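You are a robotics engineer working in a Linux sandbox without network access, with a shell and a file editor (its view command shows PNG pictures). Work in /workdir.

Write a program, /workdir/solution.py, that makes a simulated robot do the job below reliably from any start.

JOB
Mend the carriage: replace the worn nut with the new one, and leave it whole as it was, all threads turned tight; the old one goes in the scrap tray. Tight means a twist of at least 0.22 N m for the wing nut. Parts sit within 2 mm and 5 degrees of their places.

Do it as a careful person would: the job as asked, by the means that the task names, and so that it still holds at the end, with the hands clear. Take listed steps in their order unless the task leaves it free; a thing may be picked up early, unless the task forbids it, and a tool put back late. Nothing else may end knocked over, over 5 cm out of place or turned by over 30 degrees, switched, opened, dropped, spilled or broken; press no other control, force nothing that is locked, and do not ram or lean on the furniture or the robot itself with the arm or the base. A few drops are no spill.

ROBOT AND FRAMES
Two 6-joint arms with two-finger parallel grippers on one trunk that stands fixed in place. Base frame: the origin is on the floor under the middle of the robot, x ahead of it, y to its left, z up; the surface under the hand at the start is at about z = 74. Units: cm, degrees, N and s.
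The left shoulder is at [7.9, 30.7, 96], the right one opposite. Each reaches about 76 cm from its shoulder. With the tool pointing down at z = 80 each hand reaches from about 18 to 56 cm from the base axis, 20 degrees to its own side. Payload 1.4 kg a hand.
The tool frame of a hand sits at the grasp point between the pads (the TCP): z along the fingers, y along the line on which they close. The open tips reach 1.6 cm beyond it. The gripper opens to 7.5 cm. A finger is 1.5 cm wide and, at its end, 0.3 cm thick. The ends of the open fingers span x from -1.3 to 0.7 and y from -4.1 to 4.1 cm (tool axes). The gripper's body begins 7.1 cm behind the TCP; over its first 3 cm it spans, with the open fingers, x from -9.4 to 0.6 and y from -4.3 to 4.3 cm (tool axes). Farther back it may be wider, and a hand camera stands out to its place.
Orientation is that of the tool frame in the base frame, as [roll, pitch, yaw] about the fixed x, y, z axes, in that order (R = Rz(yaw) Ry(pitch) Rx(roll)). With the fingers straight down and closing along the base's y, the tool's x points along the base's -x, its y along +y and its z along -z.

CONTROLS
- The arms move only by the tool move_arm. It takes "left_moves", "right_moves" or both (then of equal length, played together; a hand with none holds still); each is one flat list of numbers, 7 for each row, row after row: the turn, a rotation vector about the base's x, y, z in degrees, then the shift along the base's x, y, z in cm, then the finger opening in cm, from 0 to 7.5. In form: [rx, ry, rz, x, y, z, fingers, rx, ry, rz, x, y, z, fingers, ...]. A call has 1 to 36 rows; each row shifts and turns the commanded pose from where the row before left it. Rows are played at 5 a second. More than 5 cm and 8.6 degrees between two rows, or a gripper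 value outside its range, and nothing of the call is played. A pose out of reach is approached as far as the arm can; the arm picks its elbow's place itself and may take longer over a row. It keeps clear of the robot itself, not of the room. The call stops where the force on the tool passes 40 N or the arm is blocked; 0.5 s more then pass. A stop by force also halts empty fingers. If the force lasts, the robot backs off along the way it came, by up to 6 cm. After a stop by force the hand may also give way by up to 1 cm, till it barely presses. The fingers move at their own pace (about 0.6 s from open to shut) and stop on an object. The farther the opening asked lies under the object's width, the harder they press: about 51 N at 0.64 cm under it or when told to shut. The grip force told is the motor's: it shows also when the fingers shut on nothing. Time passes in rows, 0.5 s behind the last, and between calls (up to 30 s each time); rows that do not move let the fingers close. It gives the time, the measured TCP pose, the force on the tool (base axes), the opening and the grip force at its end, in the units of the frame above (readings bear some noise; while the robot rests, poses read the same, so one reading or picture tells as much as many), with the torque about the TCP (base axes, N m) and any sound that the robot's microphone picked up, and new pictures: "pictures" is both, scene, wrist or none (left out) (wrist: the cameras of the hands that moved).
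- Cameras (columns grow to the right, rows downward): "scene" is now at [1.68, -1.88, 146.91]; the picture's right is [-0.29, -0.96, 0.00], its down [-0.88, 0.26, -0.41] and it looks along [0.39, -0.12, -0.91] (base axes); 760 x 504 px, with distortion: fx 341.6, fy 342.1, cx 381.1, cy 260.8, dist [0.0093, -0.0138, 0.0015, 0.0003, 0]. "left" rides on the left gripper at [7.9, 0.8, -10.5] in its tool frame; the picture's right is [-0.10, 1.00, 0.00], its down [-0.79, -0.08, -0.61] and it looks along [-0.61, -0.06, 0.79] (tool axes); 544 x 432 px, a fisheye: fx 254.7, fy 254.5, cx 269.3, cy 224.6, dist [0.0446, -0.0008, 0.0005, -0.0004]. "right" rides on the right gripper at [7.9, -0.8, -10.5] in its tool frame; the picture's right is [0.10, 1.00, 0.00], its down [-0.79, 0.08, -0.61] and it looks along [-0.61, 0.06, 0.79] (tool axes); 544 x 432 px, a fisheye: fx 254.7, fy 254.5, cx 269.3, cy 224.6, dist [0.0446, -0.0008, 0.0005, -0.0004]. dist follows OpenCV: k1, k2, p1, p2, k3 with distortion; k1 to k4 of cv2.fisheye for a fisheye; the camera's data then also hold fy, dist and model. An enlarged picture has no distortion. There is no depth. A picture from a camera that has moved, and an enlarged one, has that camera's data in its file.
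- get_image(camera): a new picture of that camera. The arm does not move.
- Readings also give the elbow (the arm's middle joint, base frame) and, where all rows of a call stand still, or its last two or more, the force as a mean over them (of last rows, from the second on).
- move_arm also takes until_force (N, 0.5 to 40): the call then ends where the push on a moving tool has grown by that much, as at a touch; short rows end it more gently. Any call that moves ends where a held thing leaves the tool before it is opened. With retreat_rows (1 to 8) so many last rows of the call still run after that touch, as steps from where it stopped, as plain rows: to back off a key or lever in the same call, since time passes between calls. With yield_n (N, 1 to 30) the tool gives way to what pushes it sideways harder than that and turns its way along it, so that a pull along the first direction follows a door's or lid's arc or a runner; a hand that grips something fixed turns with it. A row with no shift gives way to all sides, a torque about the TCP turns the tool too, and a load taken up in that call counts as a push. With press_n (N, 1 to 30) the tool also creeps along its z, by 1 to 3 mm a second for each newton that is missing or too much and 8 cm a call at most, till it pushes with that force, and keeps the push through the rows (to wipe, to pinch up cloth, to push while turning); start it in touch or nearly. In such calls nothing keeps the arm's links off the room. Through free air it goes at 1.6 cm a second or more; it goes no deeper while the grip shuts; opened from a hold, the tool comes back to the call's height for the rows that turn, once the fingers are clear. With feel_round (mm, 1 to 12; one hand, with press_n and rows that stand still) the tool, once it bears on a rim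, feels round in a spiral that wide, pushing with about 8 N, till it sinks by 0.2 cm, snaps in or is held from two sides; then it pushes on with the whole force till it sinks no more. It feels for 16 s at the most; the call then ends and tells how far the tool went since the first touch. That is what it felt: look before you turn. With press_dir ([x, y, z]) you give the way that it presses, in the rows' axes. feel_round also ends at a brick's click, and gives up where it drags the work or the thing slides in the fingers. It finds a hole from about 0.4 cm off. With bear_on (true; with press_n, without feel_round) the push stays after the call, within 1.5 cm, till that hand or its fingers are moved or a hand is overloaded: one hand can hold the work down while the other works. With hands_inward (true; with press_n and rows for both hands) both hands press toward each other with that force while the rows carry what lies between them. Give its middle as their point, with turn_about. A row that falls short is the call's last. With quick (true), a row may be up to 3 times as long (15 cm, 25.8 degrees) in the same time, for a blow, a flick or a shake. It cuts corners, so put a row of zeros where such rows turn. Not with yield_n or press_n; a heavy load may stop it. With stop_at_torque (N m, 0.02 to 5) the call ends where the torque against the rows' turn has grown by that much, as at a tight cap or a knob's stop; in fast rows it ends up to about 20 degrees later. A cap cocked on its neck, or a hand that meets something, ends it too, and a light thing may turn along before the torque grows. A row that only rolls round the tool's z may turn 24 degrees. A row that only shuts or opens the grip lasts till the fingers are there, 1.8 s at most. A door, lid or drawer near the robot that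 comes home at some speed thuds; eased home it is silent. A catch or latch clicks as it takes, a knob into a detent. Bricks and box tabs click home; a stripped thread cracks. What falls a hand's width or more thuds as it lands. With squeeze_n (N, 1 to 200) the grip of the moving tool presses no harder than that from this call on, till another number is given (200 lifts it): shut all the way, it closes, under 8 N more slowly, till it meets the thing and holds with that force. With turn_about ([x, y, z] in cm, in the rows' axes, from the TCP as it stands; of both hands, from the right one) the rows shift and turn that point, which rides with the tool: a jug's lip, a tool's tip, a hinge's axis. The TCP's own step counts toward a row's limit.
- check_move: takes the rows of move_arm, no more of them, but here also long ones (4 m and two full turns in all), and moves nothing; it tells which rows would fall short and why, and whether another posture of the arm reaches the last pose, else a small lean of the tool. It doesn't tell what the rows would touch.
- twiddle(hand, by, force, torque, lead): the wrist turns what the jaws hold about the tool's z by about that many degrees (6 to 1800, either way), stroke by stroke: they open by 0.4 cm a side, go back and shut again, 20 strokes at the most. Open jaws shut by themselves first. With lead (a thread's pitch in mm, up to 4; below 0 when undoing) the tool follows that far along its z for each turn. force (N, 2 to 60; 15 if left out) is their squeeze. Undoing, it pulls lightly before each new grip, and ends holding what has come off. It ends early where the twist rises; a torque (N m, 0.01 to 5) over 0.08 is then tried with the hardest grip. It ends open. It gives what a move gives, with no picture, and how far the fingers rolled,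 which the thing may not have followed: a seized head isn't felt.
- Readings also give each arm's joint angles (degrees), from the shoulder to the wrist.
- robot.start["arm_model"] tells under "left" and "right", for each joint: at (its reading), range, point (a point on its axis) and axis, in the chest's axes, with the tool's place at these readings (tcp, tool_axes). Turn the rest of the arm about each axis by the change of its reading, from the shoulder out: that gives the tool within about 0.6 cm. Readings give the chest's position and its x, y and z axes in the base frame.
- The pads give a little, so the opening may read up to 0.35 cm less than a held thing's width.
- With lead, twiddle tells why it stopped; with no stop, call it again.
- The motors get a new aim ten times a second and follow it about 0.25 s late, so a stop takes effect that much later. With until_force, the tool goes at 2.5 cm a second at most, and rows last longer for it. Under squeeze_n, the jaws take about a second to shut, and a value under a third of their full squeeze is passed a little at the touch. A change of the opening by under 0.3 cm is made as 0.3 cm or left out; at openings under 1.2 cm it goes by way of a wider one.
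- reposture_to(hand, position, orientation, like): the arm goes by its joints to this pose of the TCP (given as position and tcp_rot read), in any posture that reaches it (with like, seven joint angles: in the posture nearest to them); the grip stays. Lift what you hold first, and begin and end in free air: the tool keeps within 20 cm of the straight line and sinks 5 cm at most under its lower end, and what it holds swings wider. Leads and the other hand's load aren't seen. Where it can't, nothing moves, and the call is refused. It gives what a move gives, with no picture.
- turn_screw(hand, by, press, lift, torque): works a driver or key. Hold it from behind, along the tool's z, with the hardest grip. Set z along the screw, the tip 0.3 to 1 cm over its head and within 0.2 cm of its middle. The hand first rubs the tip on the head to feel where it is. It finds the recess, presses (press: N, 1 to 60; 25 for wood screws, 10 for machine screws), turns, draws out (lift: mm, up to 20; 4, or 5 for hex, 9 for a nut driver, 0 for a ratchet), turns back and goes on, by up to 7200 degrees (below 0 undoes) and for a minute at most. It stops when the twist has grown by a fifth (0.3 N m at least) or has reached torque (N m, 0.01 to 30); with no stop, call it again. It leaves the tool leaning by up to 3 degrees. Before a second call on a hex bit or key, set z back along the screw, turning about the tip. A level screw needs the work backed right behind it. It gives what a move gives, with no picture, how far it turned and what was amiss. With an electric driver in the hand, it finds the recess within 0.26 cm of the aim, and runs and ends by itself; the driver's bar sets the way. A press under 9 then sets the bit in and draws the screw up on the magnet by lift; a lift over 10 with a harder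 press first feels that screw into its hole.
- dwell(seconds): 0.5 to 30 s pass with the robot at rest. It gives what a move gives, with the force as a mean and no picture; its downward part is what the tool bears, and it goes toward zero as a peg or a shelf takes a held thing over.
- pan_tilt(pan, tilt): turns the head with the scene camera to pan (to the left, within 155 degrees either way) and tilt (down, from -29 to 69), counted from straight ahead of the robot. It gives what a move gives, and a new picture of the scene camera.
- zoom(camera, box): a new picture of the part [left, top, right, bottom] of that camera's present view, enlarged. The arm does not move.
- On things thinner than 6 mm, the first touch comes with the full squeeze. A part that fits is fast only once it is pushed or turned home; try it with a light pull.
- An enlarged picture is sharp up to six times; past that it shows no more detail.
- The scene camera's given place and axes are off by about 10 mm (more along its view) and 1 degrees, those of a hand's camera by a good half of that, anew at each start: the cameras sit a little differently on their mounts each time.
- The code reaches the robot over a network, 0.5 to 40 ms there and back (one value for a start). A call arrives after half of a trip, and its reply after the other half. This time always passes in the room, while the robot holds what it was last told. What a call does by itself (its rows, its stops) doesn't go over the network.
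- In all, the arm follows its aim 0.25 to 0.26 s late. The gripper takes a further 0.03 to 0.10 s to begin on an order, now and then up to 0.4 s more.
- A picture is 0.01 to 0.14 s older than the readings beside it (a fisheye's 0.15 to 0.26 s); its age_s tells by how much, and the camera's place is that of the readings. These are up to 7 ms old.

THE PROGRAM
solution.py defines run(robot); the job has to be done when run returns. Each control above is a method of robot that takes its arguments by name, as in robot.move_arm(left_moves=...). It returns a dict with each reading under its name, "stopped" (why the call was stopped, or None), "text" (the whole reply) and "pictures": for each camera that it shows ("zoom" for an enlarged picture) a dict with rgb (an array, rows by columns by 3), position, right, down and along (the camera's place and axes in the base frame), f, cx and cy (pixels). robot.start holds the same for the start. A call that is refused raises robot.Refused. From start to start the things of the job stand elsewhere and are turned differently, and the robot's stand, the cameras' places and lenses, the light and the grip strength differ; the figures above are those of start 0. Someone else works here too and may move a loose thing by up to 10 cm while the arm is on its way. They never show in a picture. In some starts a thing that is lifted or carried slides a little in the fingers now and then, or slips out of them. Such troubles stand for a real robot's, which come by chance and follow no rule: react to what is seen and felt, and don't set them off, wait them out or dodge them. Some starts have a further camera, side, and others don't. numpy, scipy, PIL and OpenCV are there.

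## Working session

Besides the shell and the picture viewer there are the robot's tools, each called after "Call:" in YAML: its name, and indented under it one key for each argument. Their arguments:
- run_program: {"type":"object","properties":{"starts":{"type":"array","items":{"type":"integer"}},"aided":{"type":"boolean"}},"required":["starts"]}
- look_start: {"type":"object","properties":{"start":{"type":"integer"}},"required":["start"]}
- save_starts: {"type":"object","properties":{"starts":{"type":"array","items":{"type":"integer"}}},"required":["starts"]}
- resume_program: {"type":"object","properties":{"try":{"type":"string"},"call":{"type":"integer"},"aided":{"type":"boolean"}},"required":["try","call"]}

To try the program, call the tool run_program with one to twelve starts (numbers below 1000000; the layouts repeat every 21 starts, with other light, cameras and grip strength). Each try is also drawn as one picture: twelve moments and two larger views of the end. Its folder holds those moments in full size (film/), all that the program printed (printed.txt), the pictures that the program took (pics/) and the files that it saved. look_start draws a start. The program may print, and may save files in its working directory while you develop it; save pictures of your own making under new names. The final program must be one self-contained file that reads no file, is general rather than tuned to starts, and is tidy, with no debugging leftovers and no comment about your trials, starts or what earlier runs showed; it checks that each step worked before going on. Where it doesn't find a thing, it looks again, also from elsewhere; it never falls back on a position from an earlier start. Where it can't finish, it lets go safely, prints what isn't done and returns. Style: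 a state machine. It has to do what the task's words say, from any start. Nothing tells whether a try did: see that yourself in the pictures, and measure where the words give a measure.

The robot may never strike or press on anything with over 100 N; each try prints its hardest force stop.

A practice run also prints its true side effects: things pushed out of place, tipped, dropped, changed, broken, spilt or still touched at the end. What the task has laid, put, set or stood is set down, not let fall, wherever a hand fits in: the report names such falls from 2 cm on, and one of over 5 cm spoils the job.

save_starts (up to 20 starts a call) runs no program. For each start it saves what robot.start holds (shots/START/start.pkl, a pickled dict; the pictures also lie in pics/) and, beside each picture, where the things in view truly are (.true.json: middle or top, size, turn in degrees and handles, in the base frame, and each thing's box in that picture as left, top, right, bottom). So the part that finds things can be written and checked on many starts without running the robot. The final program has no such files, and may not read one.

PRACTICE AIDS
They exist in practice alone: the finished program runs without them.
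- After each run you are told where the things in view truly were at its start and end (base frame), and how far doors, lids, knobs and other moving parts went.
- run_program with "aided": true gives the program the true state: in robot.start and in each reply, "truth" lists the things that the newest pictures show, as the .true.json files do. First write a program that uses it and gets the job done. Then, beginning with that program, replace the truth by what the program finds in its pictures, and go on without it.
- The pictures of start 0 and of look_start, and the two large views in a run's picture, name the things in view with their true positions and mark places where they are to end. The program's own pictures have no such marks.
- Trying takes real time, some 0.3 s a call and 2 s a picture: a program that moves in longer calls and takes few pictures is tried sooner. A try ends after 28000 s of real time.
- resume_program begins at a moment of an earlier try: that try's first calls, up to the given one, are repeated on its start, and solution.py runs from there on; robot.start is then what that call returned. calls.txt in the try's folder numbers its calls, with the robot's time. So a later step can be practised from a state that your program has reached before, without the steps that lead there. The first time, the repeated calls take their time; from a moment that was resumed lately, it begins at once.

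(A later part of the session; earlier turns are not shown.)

```bash
cd /workdir; cat dev/p5_bench.py
```

```text
# ---------------------------------------------------------------- the things on the table

TABLE = 74.
TRUNK = 18.         # the robot's own body reaches this far forward
CELL = .25
GRID = np.stack(np.meshgrid(np.arange(TRUNK, 80, CELL), np.arange(-62, 56, CELL), indexing='ij'), -1)
UPRIGHT = spread(1.5, 1.5, 5, .5, .5, .5)
ANYHOW = spread(6, 6, 6, .5, .5, .5)
LOOSE = spread(10, 10, 20, 1.5, 1.5, 1.5)
ROUGH = spread(4, 4, 5, 3, 3, 3)
ON_STUD = spread(1.5, 1.5, 10, .05, .05, .3)
TUMBLED = 35        # degrees of tilt


def on_grid(layer, points):
    index = np.round((points[..., :2] - GRID[0, 0]) / CELL).astype(int)
    return layer[tuple(np.moveaxis(np.clip(index, 0, np.array(layer.shape) - 1), -1, 0))]


def at_height(height):
    return np.dstack([GRID, np.full(GRID.shape[:2], TABLE + height)])


def chart(view, camera, height):
    """Blueness and lightness of a level plane in the picture; the table's are 1, and white has no blueness."""
    X = carry(inv(camera), at_height(height))
    red, green, blue = np.moveaxis(view.colours(view.project(X)), -1, 0)
    seen = view.shows(X) & (red + green + blue > 30) & (norm(X, axis=-1) < 3 * (camera[2, 3] - TABLE))
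    blueness = 2 * np.log((blue + 1) / (red + 1))
    table = seen & (blueness > .3)
    if not table.any():
        raise Setback('the table is not in view')
    table &= blueness > np.percentile(blueness[table], 80) - .4
    return [np.where(seen, layer, np.nan)
            for layer in (1 + blueness - np.median(blueness[table]), green / np.median(green[table]))]


def patches(mask, low, high):
    """Connected parts of a chart's mask whose area lies between low and high."""
    count, labels, stats, _ = cv2.connectedComponentsWithStats(mask.astype(np.uint8))
    return [labels == i for i in range(1, count) if low < stats[i, cv2.CC_STAT_AREA] * CELL ** 2 < high]


class Thing:
    """A thing rests at a pose, rides in a hand at an offset, or is lost."""

    def __init__(self, name, shape):
        self.name, self.shape, self.grip = name, shape, shape.grips[0]
        self.rest, self.holder, self.offset, self.gap, self.lost = None, None, None, None, True

    @property
    def pose(self):
        return self.holder.hand @ self.offset if self.holder else self.rest

    @property
    def tumbled(self):
        return self.shape.side_grip is not None and self.rest is not None and tilt(self.rest) > TUMBLED

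    def lay(self, M):
        if self.holder:
            self.holder.load = None
        self.rest, self.holder, self.lost = M, None, False

    def ride(self, arm):
        """The closing fingers have centred the thing and squared it to their pads."""
        offset = inv(arm.hand) @ self.pose
        middle, square = carry(offset, self.grip.middle), np.zeros(3)
        if self.grip.yaw is not None and self.grip.on_flats:
            across = (offset @ turn(z=self.grip.yaw))[:3, 1]
            square = np.degrees(np.cross(across * np.sign(across[1]), (0, 1, 0)))
        self.offset = pose(middle * (1, 0, 1)) @ turn(*square) @ pose(-middle) @ offset
        self.holder, self.gap, arm.load = arm, arm.width, self

    def headings(self, step):
        """Guesses at the heading of a lost thing; all of them look the same after half a turn."""
        return np.arange(-90, 90, step) + (0 if self.pose is None else heading(self.pose))

    def corners(self, margin=0.):
        a, b, height = self.shape.size
        return np.array(list(product((-a - margin, a + margin), (-b - margin, 0, b + margin), (0, height))))

    def grasp(self, M, yaw, lean, over=0.):
        """The tool's pose for a grip on this thing resting at M, or this far over it; the hand follows its tilt."""
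        if self.tumbled:
            H = tool_at(carry(M, self.grip.middle), yaw, lean) @ shift(-.1, 0, -.8)
            return shift(z=over + max(0, TABLE + .1 - carry(H, hand_points(0))[:4, 2].min())) @ H
        upright = flat(M, M[2, 3])
        tips = carry(upright, self.grip.middle) + (0, 0, over + .5 * np.sin(np.radians(abs(lean))))
        return M @ inv(upright) @ tool_at(tips, yaw, lean) @ shift(-.1, 0, -1.6)


class Bench:
    """What the hands' cameras have shown of the table and the things on it."""

    def __init__(self):
        self.carriage, self.tray = Thing('carriage', WHOLE_CARRIAGE), Thing('scrap tray', TRAY)
        self.plate = Thing('keeper plate', PLATE)
        self.worn, self.new = Thing('worn nut', WORN_NUT), Thing('new nut', NEW_NUT)
        self.wings = [Thing('wing nut', WING_NUT) for _ in STUDS]
        self.things = [self.carriage, self.tray, self.plate, self.worn, self.new, *self.wings]
        self.free = np.zeros(GRID.shape[:2], bool)
        self.white = self.free.copy()
        self.leaflet = np.zeros(self.free.shape)

    def seat(self, thing):
        """Where a part belongs on the carriage."""
        if thing in self.wings:
            return self.carriage.pose @ shift(0, STUDS[self.wings.index(thing)], WING_SEAT)
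        return self.carriage.pose @ shift(z=PLATE_SEAT if thing is self.plate else NUT_SEAT)

    def height(self, thing):
        return thing.pose[2, 3] - self.seat(thing)[2, 3]

    def is_over_seat(self, thing, within=1.):
        return not thing.lost and norm((thing.pose - self.seat(thing))[:2, 3]) < within

    def is_seated(self, thing):
        return self.is_over_seat(thing, .25) and self.height(thing) < .25 and tilt(thing.pose) < 3

    def is_scrapped(self):
        if self.worn.lost or self.tray.lost:
            return False
        return np.abs((inv(self.tray.pose) @ self.worn.pose)[:3, 3]).max() < 4.5

    def others(self, thing):
        return [other for other in self.things if other is not thing and not other.lost]

    def heights(self, points, margin, but=None):
        """How high the things reach under these points."""
        top = np.where(points[..., 0] < TRUNK, 25, on_grid(self.leaflet, points)) + TABLE
        for thing in self.others(but):
            if not thing.holder:
                X = carry(inv(flat(thing.pose, 0)), points)
                for S in thing.shape.solids:
                    inside = (X @ S[:-2, :3].T + S[:-2, 3]).max(-1) < margin
                    top = np.maximum(top, inside * (thing.pose[2, 3] - S[-2, 3] + SINK))
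        return top

    def map(self, arm, view):
        """Note the bare table, and the leaflet as a slope that rises from its front edge."""
        blueness, lightness = chart(view, arm.camera, 0)
        self.free |= blueness > .75
        self.white |= (np.abs(blueness) < .5) & (lightness > 1.4) & (GRID[..., 0] > 30)
        self.leaflet[:] = 0
        unknown = self.heights(at_height(0), 3.) == TABLE
        outline = np.zeros(self.free.shape, np.uint8)
        for patch in patches(self.white & ~self.free & unknown, 25, np.inf):
            cv2.fillConvexPoly(outline, cv2.convexHull(cv2.findNonZero(patch.astype(np.uint8))), 1)
        outline = cv2.dilate(outline & ~self.free, cv2.getStructuringElement(cv2.MORPH_ELLIPSE, (15, 15)))
        self.leaflet = outline * np.minimum(2 + 2.75 * CELL * np.cumsum(outline, axis=0), 27)

    def sight(self, arm, thing, guesses, offsets, doubt, view=None, least=None):
        """Fit the thing's edges near one of the guessed poses, moved by one of the offsets."""
        doffsets = offsets  # DEV
        step = max(np.diff(np.unique(offsets)).max(initial=0), .05)
        if view is None:
            reach = np.abs(offsets).max()
            view = arm.zoom(np.vstack([carry(M, thing.corners(reach)) for M in guesses]), 10)
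        to_camera = inv(arm.camera)
        blockers = placed(hand_solids(arm.width), inv(arm.mount))
        for other in self.others(thing):
            blockers += placed(other.shape.solids, to_camera @ other.pose)
        gap = float(np.clip(.7 * step * view.f[0] / norm((to_camera @ guesses[0])[:3, 3]), 2, 8))
        model, offsets = thing.shape.edges, offsets @ to_camera[:3, :3].T
        best = fit(view, to_camera @ guesses[0], model, doubt, (10, 6, 4, 3, 3), blockers)
        starts = [to_camera @ M for M in guesses]
        for _ in range(1 + (thing is self.new)):
            if best.share > .92 and best.count >= 50:
                break
            for M in scan(view, starts, offsets, model, gap, blockers, keep=3 + len(starts) // 200):
                match = fit(view, M, model, doubt, (round(3 * gap) + 2, round(1.5 * gap) + 2, 4, 3, 3), blockers)
                best = max(best, match, key=Match.worth)
            starts, offsets = [best.M @ turn(z=angle) for angle in sweep(90, 6)], lattice(.05, .05, .05, .05)
        if thing.holder and best.share < .9:    # seen end-on, a part fits nearly as well a little nearer or farther
            starts = [pose(stretch * best.M[:3, 3]) @ best.M for stretch in sweep(.045, .015)]
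            best = max((fit(view, M, model, doubt, (4, 3, 3), blockers) for M in starts), key=Match.worth)
        dsight(self, arm, thing, guesses, doffsets, doubt, view, best)  # DEV
        return best if best.share > (least or thing.shape.least) and best.count >= 30 else None

    def see_carriage(self, arm, view=None):
        """Correct the arm's filter by the carriage, if enough of it is in view."""
        C = self.carriage.pose
        X = carry(inv(arm.camera) @ C, self.carriage.corners())
        shown = arm.lens.shows(X).sum()
        eye = (inv(C) @ arm.camera)[:3, 3]
        if shown < 4 or norm(eye) > 48 or eye[2] < WING_SEAT + .35 * norm(eye[:2]):
            return False
        match = self.sight(arm, self.carriage, [C], lattice(.2, .8, .8), UPRIGHT, view)
        if not (match and norm((arm.camera @ match.M - C)[:3, 3]) < (1.5 if match.share > .85 else .5)):
            guesses = [C @ turn(z=angle) for angle in sweep(4, 4)]
            match = shown >= 8 and self.search_carriage(arm, guesses, lattice(.4, 3.2, 3.2, 2.4))
        if match:
            arm.learn(C, match)
        return bool(match)

    def search_carriage(self, arm, guesses, offsets):
        """A rough match, which a closer picture has to bear out."""
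        rough = self.sight(arm, self.carriage, guesses, offsets, ROUGH, least=.45)
        if rough:
            guesses = [arm.camera @ pose(stretch * rough.M[:3, 3]) @ rough.M for stretch in sweep(.12, .03)]
            match = self.sight(arm, self.carriage, guesses, lattice(.2, .8, .8, .4), ROUGH, least=.83)
            if match and match.count > 80 and tilt(arm.camera @ match.M) < 12:
                return match
        return None

    def cover(self, covered):
        """Count the plate's outline among the carriage's edges while it lies on its seat."""
        self.carriage.shape = BARE_CARRIAGE
        if covered:
            plate = flat(inv(self.carriage.pose) @ self.plate.pose, PLATE_SEAT)
            self.carriage.shape = replace(BARE_CARRIAGE, edges=partial(whole_carriage_edges, plate=plate))

    def accept(self, arm, thing, match, least=0.):
        """Take a match for the thing at rest, if it is one: upright on a level surface, or clearly seen on one."""
        if not match:
            return False
        M = arm.camera @ match.M
        if any(other.shape is thing.shape and norm((other.pose - M)[:2, 3]) < 1.5 for other in self.others(thing)):
            return False
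        floor = TABLE if thing is self.tray else float(self.heights(M[:3, 3], 0, thing))
        if tilt(M) < 6 and abs(M[2, 3] - floor) < 1.2 and floor < TABLE + .5:
            arm.learn(flat(M, floor), match, loose=True)
            thing.lay(flat(arm.camera @ match.M, floor))
            return True
        X = carry(M, thing.corners(-.6))
        supported = X[:, 2].min() > TABLE - 2 and (X[:, 2] - self.heights(X, .5, thing)).min() < 1
        if supported and match.share > least and match.count > 45:
            thing.lay(M)
            return True
        return False

    def see_again(self, arm, thing):
        """Measure a thing close to where it was last known to rest."""
        guesses = [spin(thing.pose, angle) for angle in sweep(8, 8)]
        if tilt(thing.pose) > 8:
            match = self.sight(arm, thing, guesses, lattice(.15, 1.5, 1.5, 1.2), LOOSE, least=.45)
            return self.accept(arm, thing, match)
        if self.is_over_seat(thing):
            return self.see_near_seat(arm, thing, max(1., 2 * self.height(thing)))
        return any(self.accept(arm, thing, self.sight(arm, thing, guesses, offsets, UPRIGHT))
                   for offsets in (lattice(.1, 1, 1), lattice(.15, 2.4, 2.4)))

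    def see_near_seat(self, arm, thing, rise):
        """Measure a part that lies on the carriage, up to rise over its seat."""
        low = flat(thing.pose, self.seat(thing)[2, 3] + rise / 2)
        match = self.sight(arm, thing, [low @ turn(z=angle) for angle in sweep(5, 5)],
                           lattice(.1, .3, .3, rise / 2), UPRIGHT)
        if match:
            thing.lay(arm.camera @ match.M)
        return bool(match)

    def see_on_stud(self, arm, wing):
        """Measure a wing nut's angle and height on its stud."""
        seat = self.seat(wing)
        view = arm.zoom(carry(seat, lattice(4, 4, 4)), 25)
        if not self.see_carriage(arm, view):
            self.see_plate_again(arm)
        guesses = [seat @ shift(z=.4) @ turn(z=angle) for angle in range(0, 180, 6)]
        for play in (0, .16):
            match = self.sight(arm, wing, guesses, lattice(.08, play, play, .56), ON_STUD, view)
            if match:
                wing.lay(arm.camera @ match.M)
                return True
        return False

    def see_plate_again(self, arm):
        """The plate may have shifted within its play."""
        self.cover(False)
        if self.see_carriage(arm):
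            self.see_near_seat(arm, self.plate, .2)
        self.cover(True)

    def see_held(self, arm):
        """Measure how the load sits in the fingers."""
        thing, grip = arm.load, arm.hand @ shift(z=1.2)
        for tips, spins, reach in ((sweep(12, 4), [0], .6), (sweep(40, 5), sweep(10, 10), 1.2)):
            guesses = [grip @ turn(y=tip) @ inv(grip) @ thing.pose @ turn(z=z) for tip, z in product(tips, spins)]
            match = self.sight(arm, thing, guesses, lattice(.1, reach, 0, reach) @ arm.hand[:3, :3].T, ANYHOW)
            if match:
                thing.offset = arm.mount @ match.M
                return True
        return False

    def candidates(self, arm, thing, view):
        """Middles of the patches of colour that may be this thing, the nearest to its last place first."""
        shape = WHOLE_CARRIAGE if thing is self.carriage else thing.shape
        height = WING_SEAT if thing is self.carriage else shape.size[2] / 2
        blueness, cells = chart(view, arm.camera, height)[0], at_height(height)
        mask = (shape.tint[0] < blueness) & (blueness < shape.tint[1])
        if thing is not self.carriage:
            eye, known = arm.camera[:3, 3], placed(hand_solids(arm.width, .5), arm.hand)
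            for other in self.others(thing):
                if (other.shape.tint == GREY) == (shape.tint == GREY):
                    known += placed([S - (0, 0, 0, .3) for S in other.shape.solids], other.pose)
            mask[mask] = ~hidden(eye + (cells[mask] - eye) * (eye[2] - TABLE) / (eye[2] - TABLE - height), eye, known)
        mask = cv2.medianBlur(mask.astype(np.uint8), 5)
        middles = [cells[patch].mean(0) for patch in patches(mask, shape.area / 4, shape.area * 2.5)]
        middles = [p for p in middles if not on_grid(self.leaflet, p)]
        last = arm.hand if thing.pose is None else thing.pose
        return sorted(middles, key=lambda p: norm(p - last[:3, 3]))[:4]

    def hunches_standing(self, thing, middles):
        """Guesses, offsets and doubt for a thing that stands on the table at one of these middles."""
        step, reach = (.4, 3.2) if thing.shape.area > 50 else (.15, 1.5)
        for x, y, _ in middles:
            guesses = [shift(x, y, TABLE) @ turn(z=angle) for angle in thing.headings(10)]
            yield guesses, lattice(step, reach, reach), UPRIGHT

    def hunches_on_top(self, thing):
        """The same for the level tops of the other things round its last place."""
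        places = lattice(CELL, 11, 11) + flat(thing.pose, 0)[:3, 3]
        floors = self.heights(places, 0, thing)
        for floor, count in zip(*np.unique(floors, return_counts=True)):
            if TABLE < floor < TABLE + 5 and count * CELL ** 2 > 15:
                level = places[floors == floor]
                middle = level[np.argmin(norm(level - level.mean(0), axis=1))]
                guesses = [pose(middle) @ shift(z=floor) @ turn(z=angle) for angle in thing.headings(12)]
                yield guesses, level - middle, ANYHOW

    def hunches_tumbled(self, thing, middles, eye):
        """The same for a part that leans on something or lies on its side."""
        half, flat_part = thing.shape.size[2] / 2, thing is self.plate
        turns = [R @ turn(z=angle) for R in attitudes(75 if flat_part else 180)
                 for angle in thing.headings(10 if flat_part else 20)]
        offsets = lattice(.4, 2, 2) if flat_part else lattice(.15, .9, .9)
        for middle in middles:
            ray = middle + np.linspace(.4, 0, 30)[:, None] * (eye - middle)
            middle = ray[ray[:, 2] < self.heights(ray, 0, thing) + half + .7][0]
            yield [pose(middle) @ R @ shift(z=-half) for R in turns], offsets, LOOSE

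    def spot(self, arm, thing, hunches):
        """Follow the hunches and take the best match; one that stands upright on something has to be clear."""
        matches = []
        for match in filter(None, (self.sight(arm, thing, *hunch) for hunch in hunches)):
            matches.append(match)
            if match.share > .95 and match.count > 70:
                break
        return any(self.accept(arm, thing, match, .82 * (tilt(arm.camera @ match.M) < 8))
                   for match in sorted(matches, key=Match.worth, reverse=True))

    def spot_on_seat(self, arm, thing):
        """See if a lost part has dropped back to where it belongs."""
        seat = self.seat(thing)
        if thing is self.tray or norm((thing.pose - seat)[:2, 3]) > 12:
            return False
        if thing in self.wings:
            return self.see_on_stud(arm, thing)
        guesses = [seat @ shift(z=1) @ turn(z=angle) for angle in sweep(10, 5)]
        match = self.sight(arm, thing, guesses, lattice(.2, 1.2, 1.2, 1.2), ANYHOW, least=.85)
        if match:
            thing.lay(arm.camera @ match.M)
        return bool(match)

    def search(self, arm, thing, close):
        """Try every way of spotting a lost thing; close to its last place, also on top of the others."""
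        self.see_carriage(arm)
        middles = self.candidates(arm, thing, arm.look())
        hunches = list(self.hunches_standing(thing, middles))
        if thing is not self.tray:
            hunches += self.hunches_tumbled(thing, middles[:2], arm.camera[:3, 3])
            hunches += self.hunches_on_top(thing) if close else []
        return close and self.spot_on_seat(arm, thing) or self.spot(arm, thing, hunches)

    def call_roll(self, arm):
        """Notice a thing that has been moved by the bare table in its place."""
        view = arm.look()
        for thing in self.others(arm.load):
            if abs(thing.pose[2, 3] - TABLE) < .1:
                blueness = chart(view, arm.camera, thing.shape.size[2] / 2)[0]
                if (on_grid(blueness, carry(thing.pose, lattice(CELL, 1.5, 1.5))) > .75).all():
                    thing.lost = True
                    raise Setback(f'the {thing.name} has been moved')

    def spot_carriage(self, arm):
        """Search a wide picture for the carriage while the camera's pose is still rough."""
        eye = arm.camera[:3, 3]
        for middle in self.candidates(arm, self.carriage, arm.look()):
            guesses = [pose(middle + stretch * (middle - eye)) @ shift(z=-WING_SEAT) @ turn(z=angle)
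                       for stretch in sweep(.14, .07) for angle in range(-90, 90, 6)]
            match = self.search_carriage(arm, guesses, lattice(.6, 4.2, 4.2))
            if match:
                if self.carriage.lost:
                    self.carriage.lay(flat(arm.camera @ match.M, TABLE))
                    for part in (self.plate, self.worn, *self.wings):
                        part.lay(self.seat(part))
                flip = round(heading(inv(self.carriage.pose) @ arm.camera @ match.M) / 180) * 180
                arm.learn(self.carriage.pose @ turn(z=flip), match)
                return
```

```bash
cd /workdir; cat dev/p4_arm.py; cat dev/dbg.py; cat dev/build.py; cat dev/tail.py; ls dev
```

```text
# ---------------------------------------------------------------- one arm

class Setback(Exception):
    """A step did not work as it should."""


class Arm:
    """An arm, its camera, and a Kalman filter for how far the true hand is from the read one.

    The filter's state is: joint offsets, joint play, a twist of the base and a twist of the tool.
    """
    SPREAD = np.r_[1.5, 2, 2.5, 2.5, 2.5, 3, .25, .4, .5, .5, .5, .4, .3, .3, 4, 4, 4, 1, .6, .6, .6, .15, .1, .2]
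    FRICTION = np.array([1.5, 1.5, 1.5, .25, .25, 0])

    def __init__(self, robot, side):
        start = robot.start
        self.robot, self.side = robot, side
        self.sign = 1 if side == 'left' else -1
        self.chain = Chain(start['arm_model'][side], np.array(start['chest position']))
        self.state = np.zeros(24)
        self.cov = np.diag(self.SPREAD ** 2)
        self.q = self.chain.home
        self.read(start)
        self.aim, self.opening = self.reading, min(self.width, 7.5)
        picture = start['pictures'][side]
        self.lens = View(picture)
        axes = rot(rotvec(np.c_[picture['right'], picture['down'], picture['along']]))
        self.mount = inv(self.reading) @ pose(picture['position'], axes)
        self.mount_doubt = spread(.7, .7, .7, .8, .8, .8)
        self.load, self.withdrawn, self.swinging, self.sightings, self.calibrations = None, False, False, 0, 0

    def read(self, reply):
        key = self.side + '_'
        roll, pitch, yaw = reply[key + 'tcp_rot']
        self.reading = pose(reply[key + 'position']) @ turn(z=yaw) @ turn(y=pitch) @ turn(x=roll)
        q = self.chain.inverse(self.reading, np.array(reply[key + 'joint angles'])[Chain.MOVING])[0]
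        kept = np.exp(-np.abs(q - self.q).max() / 60)
        fade = np.r_[np.ones(6), np.full(6, kept), np.ones(12)]
        self.state = self.state * fade
        self.cov = self.cov * np.outer(fade, fade) + np.diag((1 - fade ** 2) * self.SPREAD ** 2)
        self.q, self.width, self.torque = q, reply[key + 'grip_width'], np.array(reply[key + 'torque'])
        self.hand = self.predict(self.state)
        self.reply = reply  # DEV

    def predict(self, x):
        return twist(x[12:18]) @ self.chain.forward(self.q + x[:6] + x[6:12])[0] @ twist(x[18:])

    @property
    def camera(self):
        return self.hand @ self.mount

    @property
    def holds(self):
        return self.load is not None and abs(self.width - self.load.gap) < .7

    def learn(self, known, match, loose=False):
        """Take in a sighting of a thing at a known pose; of a loose thing, only its height and tilt count."""
        free = 100. if loose else 0.
        noise = inv(match.information + 1e-3 * np.eye(6)) + spread(.1, .1, .1, .01, .01, .01)
        noise += spread(loose * .5, loose * .5, free, free, free, loose * .08)

        def error(x):
            return untwist(inv(match.M) @ inv(self.predict(x) @ self.mount) @ known)

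        x = self.state
        for _ in range(2):
            e = error(x)
            J = np.stack([error(x + 1e-2 * d) - e for d in np.eye(24)], 1) * 1e2
            gain = self.cov @ J.T @ inv(J @ self.cov @ J.T + noise)
            x = self.state - gain @ (e + J @ (self.state - x))
        self.state, self.cov = x, self.cov - gain @ J @ self.cov
        self.hand = self.predict(x)
        self.sightings += not loose

    def joints_for(self, H, near):
        x = self.state
        return self.chain.inverse(inv(twist(x[12:18])) @ H @ inv(twist(x[18:])), near, x[:6] + x[6:12])

    def slack(self, H, near):
        """Joint readings for H, and the degrees that they keep from their limits; negative out of reach."""
        q, miss = self.joints_for(H, near)
        return q, -miss if miss > .02 else min((q - self.chain.low).min(), (self.chain.high - q).min())

    def send(self, rows, **options):
        moves = [float(v) for row in rows for v in row]
        reply = self.robot.move_arm(**{self.side + '_moves': moves}, pictures='none', **options)
        self.read(reply)
        for row in rows:
            self.aim = stepped(self.aim, row[:6])
        self.opening, self.withdrawn, self.swinging = rows[-1][6], False, True
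        if reply['stopped'] or 'out of reach' in reply['text']:
            self.aim = self.reading
            if reply['stopped'] or np.array(rows)[:, :6].any():
                raise Setback(f"the {self.side} arm was stopped: {reply['stopped'] or 'out of reach'}")

    @property
    def lag(self):
        """How far friction and load keep the hand from its commanded pose."""
        return step_to(self.aim, self.reading)

    @property
    def lasting_lag(self):
        """The part of the lag that is too large to be friction, and so will stay during a longer move."""
        return self.lag - np.clip(self.lag, -self.FRICTION, self.FRICTION)

    def follow(self, poses, lag, opening=None, step=4.8, swing=8.4, bend=np.inf, **options):
        """Move through true poses, allowing for this lag, with limits on each row's shift, turn and elbow bend."""
        opening = self.opening if opening is None else opening
        rows, q, at = [], self.q, self.aim
        for H in poses:
            elbow, q = q[2], self.joints_for(H, q)[0]
            goal = self.chain.forward(self.chain.inverse(stepped(self.chain.forward(q)[0], -lag), q)[0])[0]
            change = step_to(at, goal)
            count = int(max(norm(change[:3]) / swing, norm(change[3:]) / step, abs(q[2] - elbow) / bend)) + 1
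            rows += [np.r_[change / count, opening]] * count
            at = goal
        for i in range(0, len(rows), 36):
            self.send(rows[i:i + 36], **options)

    def glide(self, goal):
        """A short move that starts and ends gently, so that the soft arm does not swing."""
        count = 4 + int(1.3 * norm(self.miss(goal)[3:]))
        eased = np.sin(np.linspace(0, np.pi / 2, count + 1)[1:]) ** 2
        self.follow([blend(self.hand, goal, u) for u in eased], self.lag)

    def nudge(self, *changes):
        """One small turn and shift of the commanded pose for each row."""
        self.follow([stepped(self.hand, change) for change in np.cumsum(changes, axis=0)], self.lag)

    def lift(self, height):
        self.glide(shift(z=height) @ self.hand)

    def grip(self, opening, **options):
        self.send([np.r_[np.zeros(6), opening]], **options)

    def miss(self, H):
        return step_to(self.hand, H)

    def settle(self, H, across=.1, up=.12, tries=6):
        """Work the joints' friction out of the hand's pose."""
        lag = self.lag
        for _ in range(tries):
            miss = self.miss(H)
            if norm(miss[3:5]) < across and abs(miss[5]) < up and norm(miss[:3]) < 8 * across:
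                return
            if max(norm(miss[3:]), norm((self.lag - lag)[3:])) > 2.2:
                self.follow([self.hand], lag, step=.5)
                raise Setback(f'the {self.side} hand is held off its way')
            self.nudge(*[np.clip(miss * [.7, .7, .7, .8, .8, 1], -1, 1) / 4] * 4)

    def creep(self, H, step, give):
        """Go straight up or down to H, steering against drift, until the hand is held back by `give` cm."""
        way, steered, held = np.sign(self.miss(H)[5]), np.zeros(5), 0.
        for _ in range(40):
            miss = self.miss(H)
            if way * miss[5] < .05 or held > give:
                return
            steer = np.clip(steered + np.clip(.6 * miss[:5], -step, step), -.7 * give, .7 * give) - steered
            stride = np.clip(way * miss[5], step / 2, step)
            self.nudge(*[np.r_[steer, way * stride] / 3] * 3)
            steered, held = steered + steer, max(0, held + stride - 2 * way * (miss[5] - self.miss(H)[5]))

    def ease_off(self, lag):
        """Take back a downward push until only this much of it is left."""
        if self.lag[5] > lag + .2:
            self.nudge(*[np.r_[np.zeros(5), self.lag[5] - lag] / 4] * 4)

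    def steady(self):
        """Pictures are older than readings, so the arm has to have been at rest for a moment."""
        if self.swinging:
            self.read(self.robot.dwell(seconds=.5))
            self.swinging = False

    def zoom(self, points, margin=15):
        """An enlarged picture of the given true points."""
        self.steady()
        uv = self.lens.project(carry(inv(self.camera), points))
        low, high = np.clip([uv.min(0) - margin, uv.max(0) + margin], 0, self.lens.size)
        half = np.clip((high - low).max() / 2, 50, 170)
        middle = np.clip((low + high) / 2, half, self.lens.size - half)
        box = [int(v) for v in np.r_[middle - half, middle + half]]
        return View(self.robot.zoom(camera=self.side, box=box)['pictures']['zoom'])

    def look(self):
        self.steady()
        return View(self.robot.get_image(camera=self.side)['pictures'][self.side])

    def calibrate(self):
        """Find where the camera truly sits from its picture of the fingers."""
        edges = finger_edges(self.width)
        view, guess = self.zoom(carry(self.hand, edges[:, :3]), 35), inv(self.mount)
        for start in scan(view, [guess], lattice(.15, 1.5, 1.5, 2.4), lambda eye: edges, 4):
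            match = fit(view, guess, lambda eye: edges, self.mount_doubt, (8, 5, 3, 3), start=start)
            if match.share > .7:
                self.mount, self.mount_doubt = inv(match.M), inv(inv(self.mount_doubt) + match.information)
                self.calibrations += 1


import pickle, time, os, traceback, sys
from PIL import Image
np.set_printoptions(precision=2, suppress=True, linewidth=190)
class SystemError(BaseException): pass
SIGHTS=[];RESUME=None;DR=[None]
class Rec:
    def __init__(s,robot):
        s.r=robot;s.start=robot.start;s.Refused=robot.Refused;s.log=[];s.n=0;s.last=robot.start;s.truth={};s.npic=0;s.base=0
        s.keep('start',{},robot.start)
    def keep(s,name,kw,r):
        c=dict(r);c['pictures']={k:{a:b for a,b in p.items() if a!='rgb'} for k,p in (r.get('pictures') or {}).items()}
        s.log.append((name,kw,c));s.t=r.get('time_s',getattr(s,'__dict__').get('t',0))
        if r.get('truth'): s.truth=r['truth']
        for l in r['text'].split('\n'):
            if name=='move_arm' and not l.startswith(('left','right','chest','head','time','truth')): log('   #',s.n,l[:200])
    def __getattr__(s,name):
        def call(**kw):
            r=getattr(s.r,name)(**kw);s.n+=1;s.keep(name,kw,r);return r
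        return call
    def save(s):
        pickle.dump(s.log,open('log.pkl','wb'));pickle.dump(SIGHTS,open('sights.pkl','wb'))
def dtruth(name,near=None):
    T=[t for t in DR[0].truth if t['name']==name and 'centre' in t] if DR[0] else []
    if near is not None: T=sorted(T,key=lambda t:norm(np.array(t['centre'][:2])-near[:2,3]))[:1]
    return [(t['centre'],t['yaw'],t['tilt']) for t in T]
def dp(M): return f"{M[:3,3]} h{heading(M):.1f} t{tilt(M):.1f}"
def dsight(bench,arm,thing,guesses,offsets,doubt,view,best):
    if not DR[0]: return
    n=DR[0].n
    SIGHTS.append(dict(n=n,side=arm.side,thing=bench.things.index(thing),guesses=guesses,offsets=offsets,doubt=doubt,hand=arm.hand,mount=arm.mount,width=arm.width,
        poses=[None if t.lost else t.pose for t in bench.things],bare=cshape(bench),M=best and best.M,count=best and best.count,share=best and best.share,held=thing.holder is not None))
    if not best.count: log(f'  [{n}] {thing.name}: nothing');return
    W=arm.camera@best.M;C=bench.carriage.pose
    if thing is bench.carriage and C is not None:
        d=untwist(inv(C)@W)
        if best.share<.85 or norm(d[3:])>.25 or best.count<45: log(f'  [{n}] {arm.side[0]} carriage {best.count} {best.share:.2f} off {d}')
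    else: log(f"  [{n}] {arm.side[0]} {thing.name} {best.count} {best.share:.2f} {dp(W if C is None else inv(C)@W)}",f"held, slid {untwist(inv(thing.pose)@W)}" if thing.holder else '',dtruth(thing.name,W))
def cshape(b):
    sh=b.carriage.shape
    return True if sh is BARE_CARRIAGE else False if sh is WHOLE_CARRIAGE else sh.edges.keywords['plate']
def setshape(b,c): b.carriage.shape=BARE_CARRIAGE if c is True else WHOLE_CARRIAGE if c is False else replace(BARE_CARRIAGE,edges=partial(whole_carriage_edges,plate=c))
def dplan(thing,plan): log('PLAN',thing.name,plan and (round(float(plan.cost),2),plan.arm.side,plan.lean,round(plan.yaw),dp(plan.goal)))
def dwindow(w): log('WINDOW',w.arm.side,w.lean,w.low,w.high)
def dstroke(t): log(f"    grip yaw {t.yaw:.0f} {'tips' if t.by_tips else 'hub'} w {t.arm.width} h {t.height:.3f} lag {t.lag[3:]} t {DR[0].t}")
def dtug(arm,before): log(f'    [{DR[0].n}] tug {arm.hand[2,3]-before[2,3]:.2f} F',arm.reply[arm.side+'_wrist_force'])
def dtwists(t,tw): log('    twists',round(t.yaw),t.arm.width,' '.join(f'{x*100:.0f}' for x in tw))
def dinsert(bench,arm,thing,goal): log(f'  [{DR[0].n}] INSERT',thing.name,untwist(inv(goal)@thing.pose),'lag',(arm.reading-arm.aim)[:3,3],'F',arm.reply[arm.side+'_wrist_force'],dtruth(thing.name,thing.pose))
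MAXSET=[12]
def dsetback(job,n):
    log('  TB',' < '.join(f.name for f in traceback.extract_tb(sys.exc_info()[2])[::-1]));print('  at call',DR[0].n)
    if n>=MAXSET[0]: raise SystemError('stop')
def log(*a):
    with open('detail.txt','a') as f: _print(*a,file=f)
_print=print
def print(*a): log(*a);_print(*a)
def dstate(job,state):
    r=DR[0];log('STATE',state,'call',r.n+getattr(r,'base',0),'t',r.t,'cpu',round(time.process_time()))
    b=job.bench
    D=dict(state=state,arms=[{k:v for k,v in a.__dict__.items() if k not in('robot','chain','lens','load','reply')} for a in job.arms],things=[(t.rest,t.lost) for t in b.things],
        job={k:v for k,v in job.__dict__.items() if k not in('arms','bench')},maps=(b.free,b.white,b.leaflet),bare=cshape(b),start=r.start)
    pickle.dump(D,open(f'state_{r.n+getattr(r,"base",0)}.pkl','wb'))
def dresume(job,state):
    if not RESUME: return job,state
    D=DR[0].D
    for a,d in zip(job.arms,D['arms']): a.__dict__.update(d)
    b=job.bench;job.__dict__.update(D['job'])
    for t,(rest,lost) in zip(b.things,D['things']): t.rest,t.lost=rest,lost
    b.free,b.white,b.leaflet=D['maps']
    setshape(b,D['bare'])
    return job,D['state']
def dextra(job): pass
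def dmatch(m,*a): m.debug=a;return m
import sys,re
parts=''.join(open(f'/workdir/dev/{p}.py').read() for p in('p1_geom','p2_vision','p3_models','p4_arm','p5_bench','p6_job','p7_states'))
if sys.argv[1:2]==['final']:
    out=''.join(l for l in parts.splitlines(True) if '# DEV' not in l)
else:
    out=parts+open('/workdir/dev/dbg.py').read()
    for a in sys.argv[1:]:
        if a.endswith('.py'): out+=open('/workdir/dev/'+a).read()
        else: r,n=a.split(':');out+=f'RESUME=({r!r},{n})\n'
    out+=open('/workdir/dev/tail.py').read()
open('/workdir/solution.py','w').write(out);compile(out,'solution.py','exec')


_run=run
def run(robot):
    r=DR[0]=Rec(robot)
    if RESUME:
        r.D=pickle.load(open(f'/workdir/runs/{RESUME[0]}/state_{RESUME[1]}.pkl','rb'));r.start=r.D['start'];r.base=RESUME[1]
    try: _run(r)
    except SystemError: print('STOPPED')
    except Exception: print(traceback.format_exc()[-900:])
    finally: r.save()
P.pkl
bak
build.py
core.py
d.sh
dbg.py
detail.txt
e1.py
e10.py
e11.py
e2.py
e3.py
e4.py
e5.py
e6.py
e7.py
e8.py
e9.py
ed.py
exp.py
fit0.py
g1.py
g2.py
g3.py
g4.py
g5.py
g6.py
g7.py
held_cases.pkl
lib.py
m1.py
m2.py
mont.py
nopolish.py
p1_geom.py
p2_vision.py
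p3_models.py
p4_arm.py
p5_bench.py
p6_job.py
p7_states.py
q1.py
q10.py
q11.py
q12.py
q13.py
q14.py
q15.py
q16.py
q17.py
q18.py
q19.py
q2.py
q3.py
q4.py
q5.py
q6.py
q7.py
q8.py
q9.py
reach.py
rec.py
s.sh
t1.py
t10.py
t11.py
t12.py
t13.py
t14.py
t15.py
t16.py
t17.py
t18.py
t19.py
t2.py
t20.py
t21.py
t22.py
t23.py
t24.py
t25.py
t26.py
t27.py
t28.py
t29.py
t3.py
t30.py
t31.py
t32.py
t33.py
t4.py
t5.py
t6.py
t7.py
t8.py
t9.py
tail.py
v1.py
v2.py
v3.py
v4.py
v5.py
v6.py
v7.py
v8.py
vis0.py
x1.py
x10.py
x11.py
x2.py
x3.py
x4.py
x5.py
x6.py
x7.py
x8.py
x9.py
```

```bash
cd /workdir; tail -42 runs/060_start414/calls.txt | tr '\n' ';'; echo; cat > /tmp/lastn.py <<'E'
import glob,os,cv2,numpy as np,sys
fs=sorted(glob.glob(sys.argv[1]+'/pics/*.png'),key=lambda f:int(os.path.basename(f).split('_')[0]))
a,b=int(sys.argv[2]),int(sys.argv[3]);ims=[]
for f in fs[a:b or None]:
    im=cv2.resize(cv2.imread(f),(480,400),interpolation=cv2.INTER_AREA);cv2.putText(im,os.path.basename(f),(5,22),0,.7,(0,255,255),2); ims.append(im)
while len(ims)%4: ims.append(np.zeros_like(ims[0]))
cv2.imwrite('pics/m.png',np.vstack([np.hstack(ims[i:i+4]) for i in range(0,len(ims),4)]))
E
python3 /tmp/lastn.py runs/060_start414 -12 0; cat dev/p1_geom.py | sed -n 60,200p; cat dev/lib.py; cat dev/x2.py; head -c 1500 dev/x4.py; for i in 3 5 6 8 9 11; do echo "--x$i"; head -c 400 dev/x$i.py; done
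```

```text
492 817.9 s move_arm;493 818.9 s dwell;494 818.9 s zoom;495 819.0 s zoom;496 820.5 s move_arm;497 821.9 s move_arm;498 823.3 s move_arm;499 824.5 s move_arm;500 825.7 s move_arm;501 826.9 s move_arm;502 828.0 s move_arm;503 829.2 s move_arm;504 830.2 s dwell;505 830.2 s zoom;506 830.5 s get_image;507 832.5 s move_arm;508 834.8 s move_arm;509 835.8 s move_arm;510 837.9 s move_arm;511 839.0 s move_arm;512 840.1 s dwell;513 840.1 s zoom;514 840.2 s get_image;515 840.4 s zoom;516 840.6 s zoom;517 840.9 s zoom;518 849.4 s zoom;519 849.7 s zoom;520 852.4 s move_arm;521 854.7 s move_arm;522 856.9 s move_arm;523 859.4 s move_arm;524 861.7 s move_arm;525 864.1 s move_arm;526 866.6 s move_arm;527 869.1 s move_arm;528 871.0 s move_arm;529 873.4 s move_arm;530 876.0 s move_arm;531 876.8 s move_arm;532 877.9 s move_arm;533 881.5 s move_arm;

def stepped(A, step):
    return pose(A[:3, 3] + step[3:], rot(step[:3]) @ A[:3, :3])


def carry(M, points):
    return np.asarray(points, float) @ M[:3, :3].T + M[:3, 3]


def heading(M):
    return np.degrees(np.arctan2(M[1, 0] - M[0, 1], M[0, 0] + M[1, 1]))


def tilt(M):
    return np.degrees(np.arccos(np.clip(M[2, 2], -1, 1)))


def wrap(angle, period=360.):
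    return (angle + period / 2) % period - period / 2


def blend(A, B, u):
    return stepped(A, u * step_to(A, B))


def spread(*sigmas):
    return np.diag(np.square(sigmas, dtype=float))


def lattice(step, x, y, z=0.):
    """Points in a box about the origin, with these half sizes."""
    return np.array(list(product(*(step * np.arange(-round(h / step), round(h / step) + 1) for h in (x, y, z)))))


def sweep(limit, step):
    """Values up to the limit on either side of zero, the smallest first."""
    return sorted(np.arange(-limit, limit + step / 2, step), key=abs)


def attitudes(most, step=15):
    """Turns that tip a thing in any direction, by up to this many degrees."""
    return [turn(z=way) @ turn(y=angle) @ turn(z=-way) for angle in range(0, most + 1, step)
            for way in np.linspace(0, 360, int(360 / step * np.sin(np.radians(angle))) + 1, endpoint=False)]


def tool_at(p, yaw=0., lean=0.):
    """Tool pose with the fingers down, leaning away from the hand's camera."""
    return pose(p) @ turn(z=yaw) @ turn(y=180 - lean)


def yaw_of(H):
    return np.degrees(np.arctan2(-H[0, 1], H[1, 1]))


def flat(M, z):
    """The upright pose at height z that is nearest to M."""
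    return shift(M[0, 3], M[1, 3], z) @ turn(z=heading(M))


def spin(H, angle):
    """H turned about the vertical through its own origin."""
    return pose(H[:3, 3], rot((0, 0, angle)) @ H[:3, :3])


def between(A, B, step=4., swing=7.5):
    """Tool poses from A to B; the yaw never passes behind the wrist."""
    a, b = yaw_of(A), yaw_of(B)
    A, B = spin(A, -a), spin(B, -b)
    count = int(max(norm(B[:3, 3] - A[:3, 3]) / step, np.hypot(b - a, norm(rotvec(B @ inv(A)))) / swing)) + 1
    return [spin(blend(A, B, u), a + u * (b - a)) for u in np.arange(1, count + 1) / count]


class Chain:
    """Kinematics of one arm."""
    MOVING = [0, 1, 3, 4, 5, 6]
    LEAST_BEND = 14.    # of the elbow; a straighter arm shakes and misreads forces

    def __init__(self, model, chest):
        self.points = np.array(model['point'])[self.MOVING] + chest
        axes = np.array(model['axis'])[self.MOVING]
        self.axes = axes / norm(axes, axis=1)[:, None]
        self.home = np.array(model['at'])[self.MOVING]
        self.low, self.high = np.array(model['range'])[self.MOVING].T
        upper, lower = np.diff(self.points[1:4], axis=0)
        self.low[2] = self.home[2] - np.degrees(np.arccos(upper @ lower / norm(upper) / norm(lower))) + self.LEAST_BEND
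        self.tool = pose(np.array(model['tcp']) + chest, rot(rotvec(np.array(model['tool_axes']).T)))

    def forward(self, q):
        """Tool pose, and its Jacobian (turn, then shift, per degree) in the base frame."""
        R, t = np.eye(3), np.zeros(3)
        axes, points = np.empty((6, 3)), np.empty((6, 3))
        for j in range(6):
            axes[j], points[j] = R @ self.axes[j], R @ self.points[j] + t
            Q = rot(self.axes[j] * (q[j] - self.home[j]))
            t = t + R @ (self.points[j] - Q @ self.points[j])
            R = R @ Q
        H = pose(t, R) @ self.tool
        return H, np.r_[axes.T, np.radians(np.cross(axes, H[:3, 3] - points)).T]

    def inverse(self, H, q, offset=0.):
        """Joint readings near q that give H, and how far they miss it."""
        scale = np.array([.35, .35, .35, 1, 1, 1])
        q = np.array(q, float)
        for _ in range(30):
            now, J = self.forward(q + offset)
            miss = scale * np.r_[rotvec(H @ inv(now)), H[:3, 3] - now[:3, 3]]
            if norm(miss) < 2e-3:
                break
            J = J * scale[:, None]
            for _ in range(2):
                step = np.linalg.solve(J.T @ J + 2e-4 * np.eye(6), J.T @ miss)
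                J = J * ~(((q <= self.low) & (step < 0)) | ((q >= self.high) & (step > 0)))
            moved = np.clip(q + step * 20 / max(20, np.abs(step).max()), self.low, self.high)
            if np.abs(moved - q).max() < 5e-3:
                break
            q = moved
        return q, norm(miss)
import json,os,glob
for _f in ('p1_geom','p2_vision','p3_models','p4_arm','p5_bench','p6_job','p7_states','dbg'):
    exec(open(os.path.dirname(os.path.abspath(__file__))+'/'+_f+'.py').read())
def load(f):
    d=json.load(open(f.replace('.png','.json')));d['rgb']=np.array(Image.open(f).convert('RGB'))
    v=View(d);v.T=pose(d['position'],rot(rotvec(np.c_[d['right'],d['down'],d['along']])));return v
def plane(v,M,A,u,w,eu,ew,k=100,grid=.5):
    us=np.arange(eu[0],eu[1],1/k);ws=np.arange(ew[1],ew[0],-1/k)
    X=np.array(A)+us[None,:,None]*np.array(u)+ws[:,None,None]*np.array(w)
    im=np.clip(v.colours(v.project(carry(M,X))),0,255).astype(np.uint8)
    if grid:
        for i,x in enumerate(us):
            if abs(wrap(x,grid))<.5/k: im[::4,i]=(0,255,0) if abs(x)>1e-3 else (255,255,0)
        for i,x in enumerate(ws):
            if abs(wrap(x,grid))<.5/k: im[i,::4]=(0,255,0) if abs(x)>1e-3 else (255,255,0)
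    return im
def overlay(m,k=1):
    v,P,good=m.debug;im=cv2.resize(v.rgb.astype(np.uint8),None,fx=k,fy=k,interpolation=cv2.INTER_CUBIC)
    for u,g in zip(v.project(carry(m.M,P)),good): cv2.circle(im,tuple(((u+.5)*k-.5).round().astype(int)),1,(0,255,0) if g else (255,0,255),-1)
    return im
def sheet(ims,cols,name='/workdir/pics/m.png'):
    h=max(i.shape[0] for i in ims);w=max(i.shape[1] for i in ims);W=np.zeros((h*((len(ims)+cols-1)//cols),w*cols,3),np.uint8)
    for k,i in enumerate(ims): W[k//cols*h:k//cols*h+i.shape[0],k%cols*w:k%cols*w+i.shape[1]]=i
    Image.fromarray(W).save(name)
def getlog(run):
    d=glob.glob('/workdir/runs/'+run)[0]
    log=pickle.load(open(d+'/log.pkl','rb'))
    fs=sorted(f for f in glob.glob(d+'/pics/*.png') if not os.path.basename(f).startswith('000'));fs.sort(key=lambda f:int(os.path.basename(f).split('_')[0]))
    for k,p in log[0][2]['pictures'].items():
        f=f'{d}/pics/000_{k}.png'
        if os.path.exists(f): p['file']=f
    need=sum(len(r['pictures']) for n,kw,r in log[1:]);fs=fs[len(fs)-need:]
    for n,kw,r in log[1:]:
        for k,p in sorted(r['pictures'].items()):
            f=fs.pop(0);assert f.endswith(k+'.png'),(f,k);p['file']=f
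    return log
def pic(p): return dict(p,rgb=np.array(Image.open(p['file']).convert('RGB')))
class Fake:
    def __init__(s,log): s.start=dict(log[0][2],pictures={k:pic(p) for k,p in log[0][2]['pictures'].items()})
print=_print
MAXSET[0]=4

def drops(job,which,count,tip=0,seed=0):
    rng=np.random.default_rng(seed+int(time.time()*1000)%100000);b=job.bench
    for k in range(count):
        thing=which(b)
        try:
            plan=job.plan(thing,thing.shape.grips[0],flat(thing.pose,thing.pose[2,3]),thing is not b.plate) 
            if not plan: print('no plan');break
            job.pick(thing,plan);arm=plan.arm
            C=b.carriage.pose
            for _ in range(200):
                p=carry(C,(rng.uniform(-9,1),rng.uniform(-12,12),0)) if not tip else np.array([rng.uniform(34,40),rng.uniform(-12,12),TABLE])
                M=pose(p)@turn(z=heading(thing.pose)+rng.uniform(-25,25))
                H=M@inv(thing.offset)
                if tip: H=spin(H,-yaw_of(H)+rng.uniform(-60,60));H=pose(H[:3,3])@H@inv(pose(H[:3,3])) if 0 else H@turn(y=-tip)
                X=np.r_[carry(H,hand_points(arm.width)),carry(H@thing.offset,lattice(1,*thing.shape.size[:2]))]
                H=shift(z=(b.heights(X,2.,thing)+1.4+rng.uniform(0,1.5)-X[:,2]).max())@H
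                if arm.slack(H,arm.q)[1]>6: break
            job.travel(arm,H)
            print(f'DROP {k} {thing.name} at call {DR[0].n} from',dp(inv(C)@thing.pose))
            thing.lay(thing.pose);thing.lost=True
            arm.grip(7.5)
            for attempt in range(3):
                try: job.recover();break
                except Setback as e: print('  setback in recover',e,DR[0].n)
            else: break
            print('  recovered at',DR[0].n,dp(--x3
MAXSET[0]=1
def _exp(self):
    bench=self.bench;wing=bench.wings[0]
    t=Turner(self,wing);arm=t.arm
    def show(s,n=4):
        P=[arm.hand[:3,3].copy()];Q=[arm.q.copy()]
        for _ in range(n):
            arm.read(arm.robot.dwell(seconds=.5));P.append(arm.hand[:3,3].copy());Q.append(arm.q.copy())
        print(s,DR[0].n,'at',P[0]-P0[0],'then dz',np.array([p[2]-P[0][2] for p in P[1:]]),'dx--x5
Job.seat_new_nut=lambda job: drops(job,lambda b:b.wings[1],8,tip=35)
--x6

def natural_drops(job,which,count,xs=(-8,-1)):
    rng=np.random.default_rng(int(time.time()*1000)%100000);b=job.bench
    for k in range(count):
        thing=which(b)
        try:
            if b.is_over_seat(thing) or tilt(thing.pose)>3 or thing.pose[2,3]>TABLE+.3: job.park(thing,np.array([37.,b.carriage.pose[1,3]]))
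            plan=job.fetch(thing,b.seat(thing),False);arm=plan.arm
         --x8

def reinsert(job,count=16):
    b=job.bench;thing=b.new;plan=None
    def release(arm,M,free):
        arm.ease_off(free);job.lift_clear(arm);arm.lift(1.5)
    for k in range(count):
        try:
            if not thing.holder:
                plan=job.fetch(thing,b.seat(thing),False)
            n=DR[0].n
            job.release=release
            job.insert(plan.arm,plan.goal);print('IN',k,pl--x9
def retighten(job,count=10):
    b=job.bench;rng=np.random.default_rng(int(time.time()*1000)%100000)
    wing=b.wings[0]
    try:
        for k in range(count):
            t=Turner(job,wing)
            if k:
                span=97.5
                t.low=t.low+7.5*rng.integers(0,int((t.high-t.low-span)/7.5)+1);t.high=t.low+span;t.yaw=t.low+span/2
                t.approach()
                for--x11
MOST_SETBACKS=1
def failing(job):
    b=job.bench;plan=job.fetch(b.plate,b.seat(b.plate),False);job.bring(plan.arm,plan.goal,5);raise Setback('test')
Job.put_on_plate=failing
```

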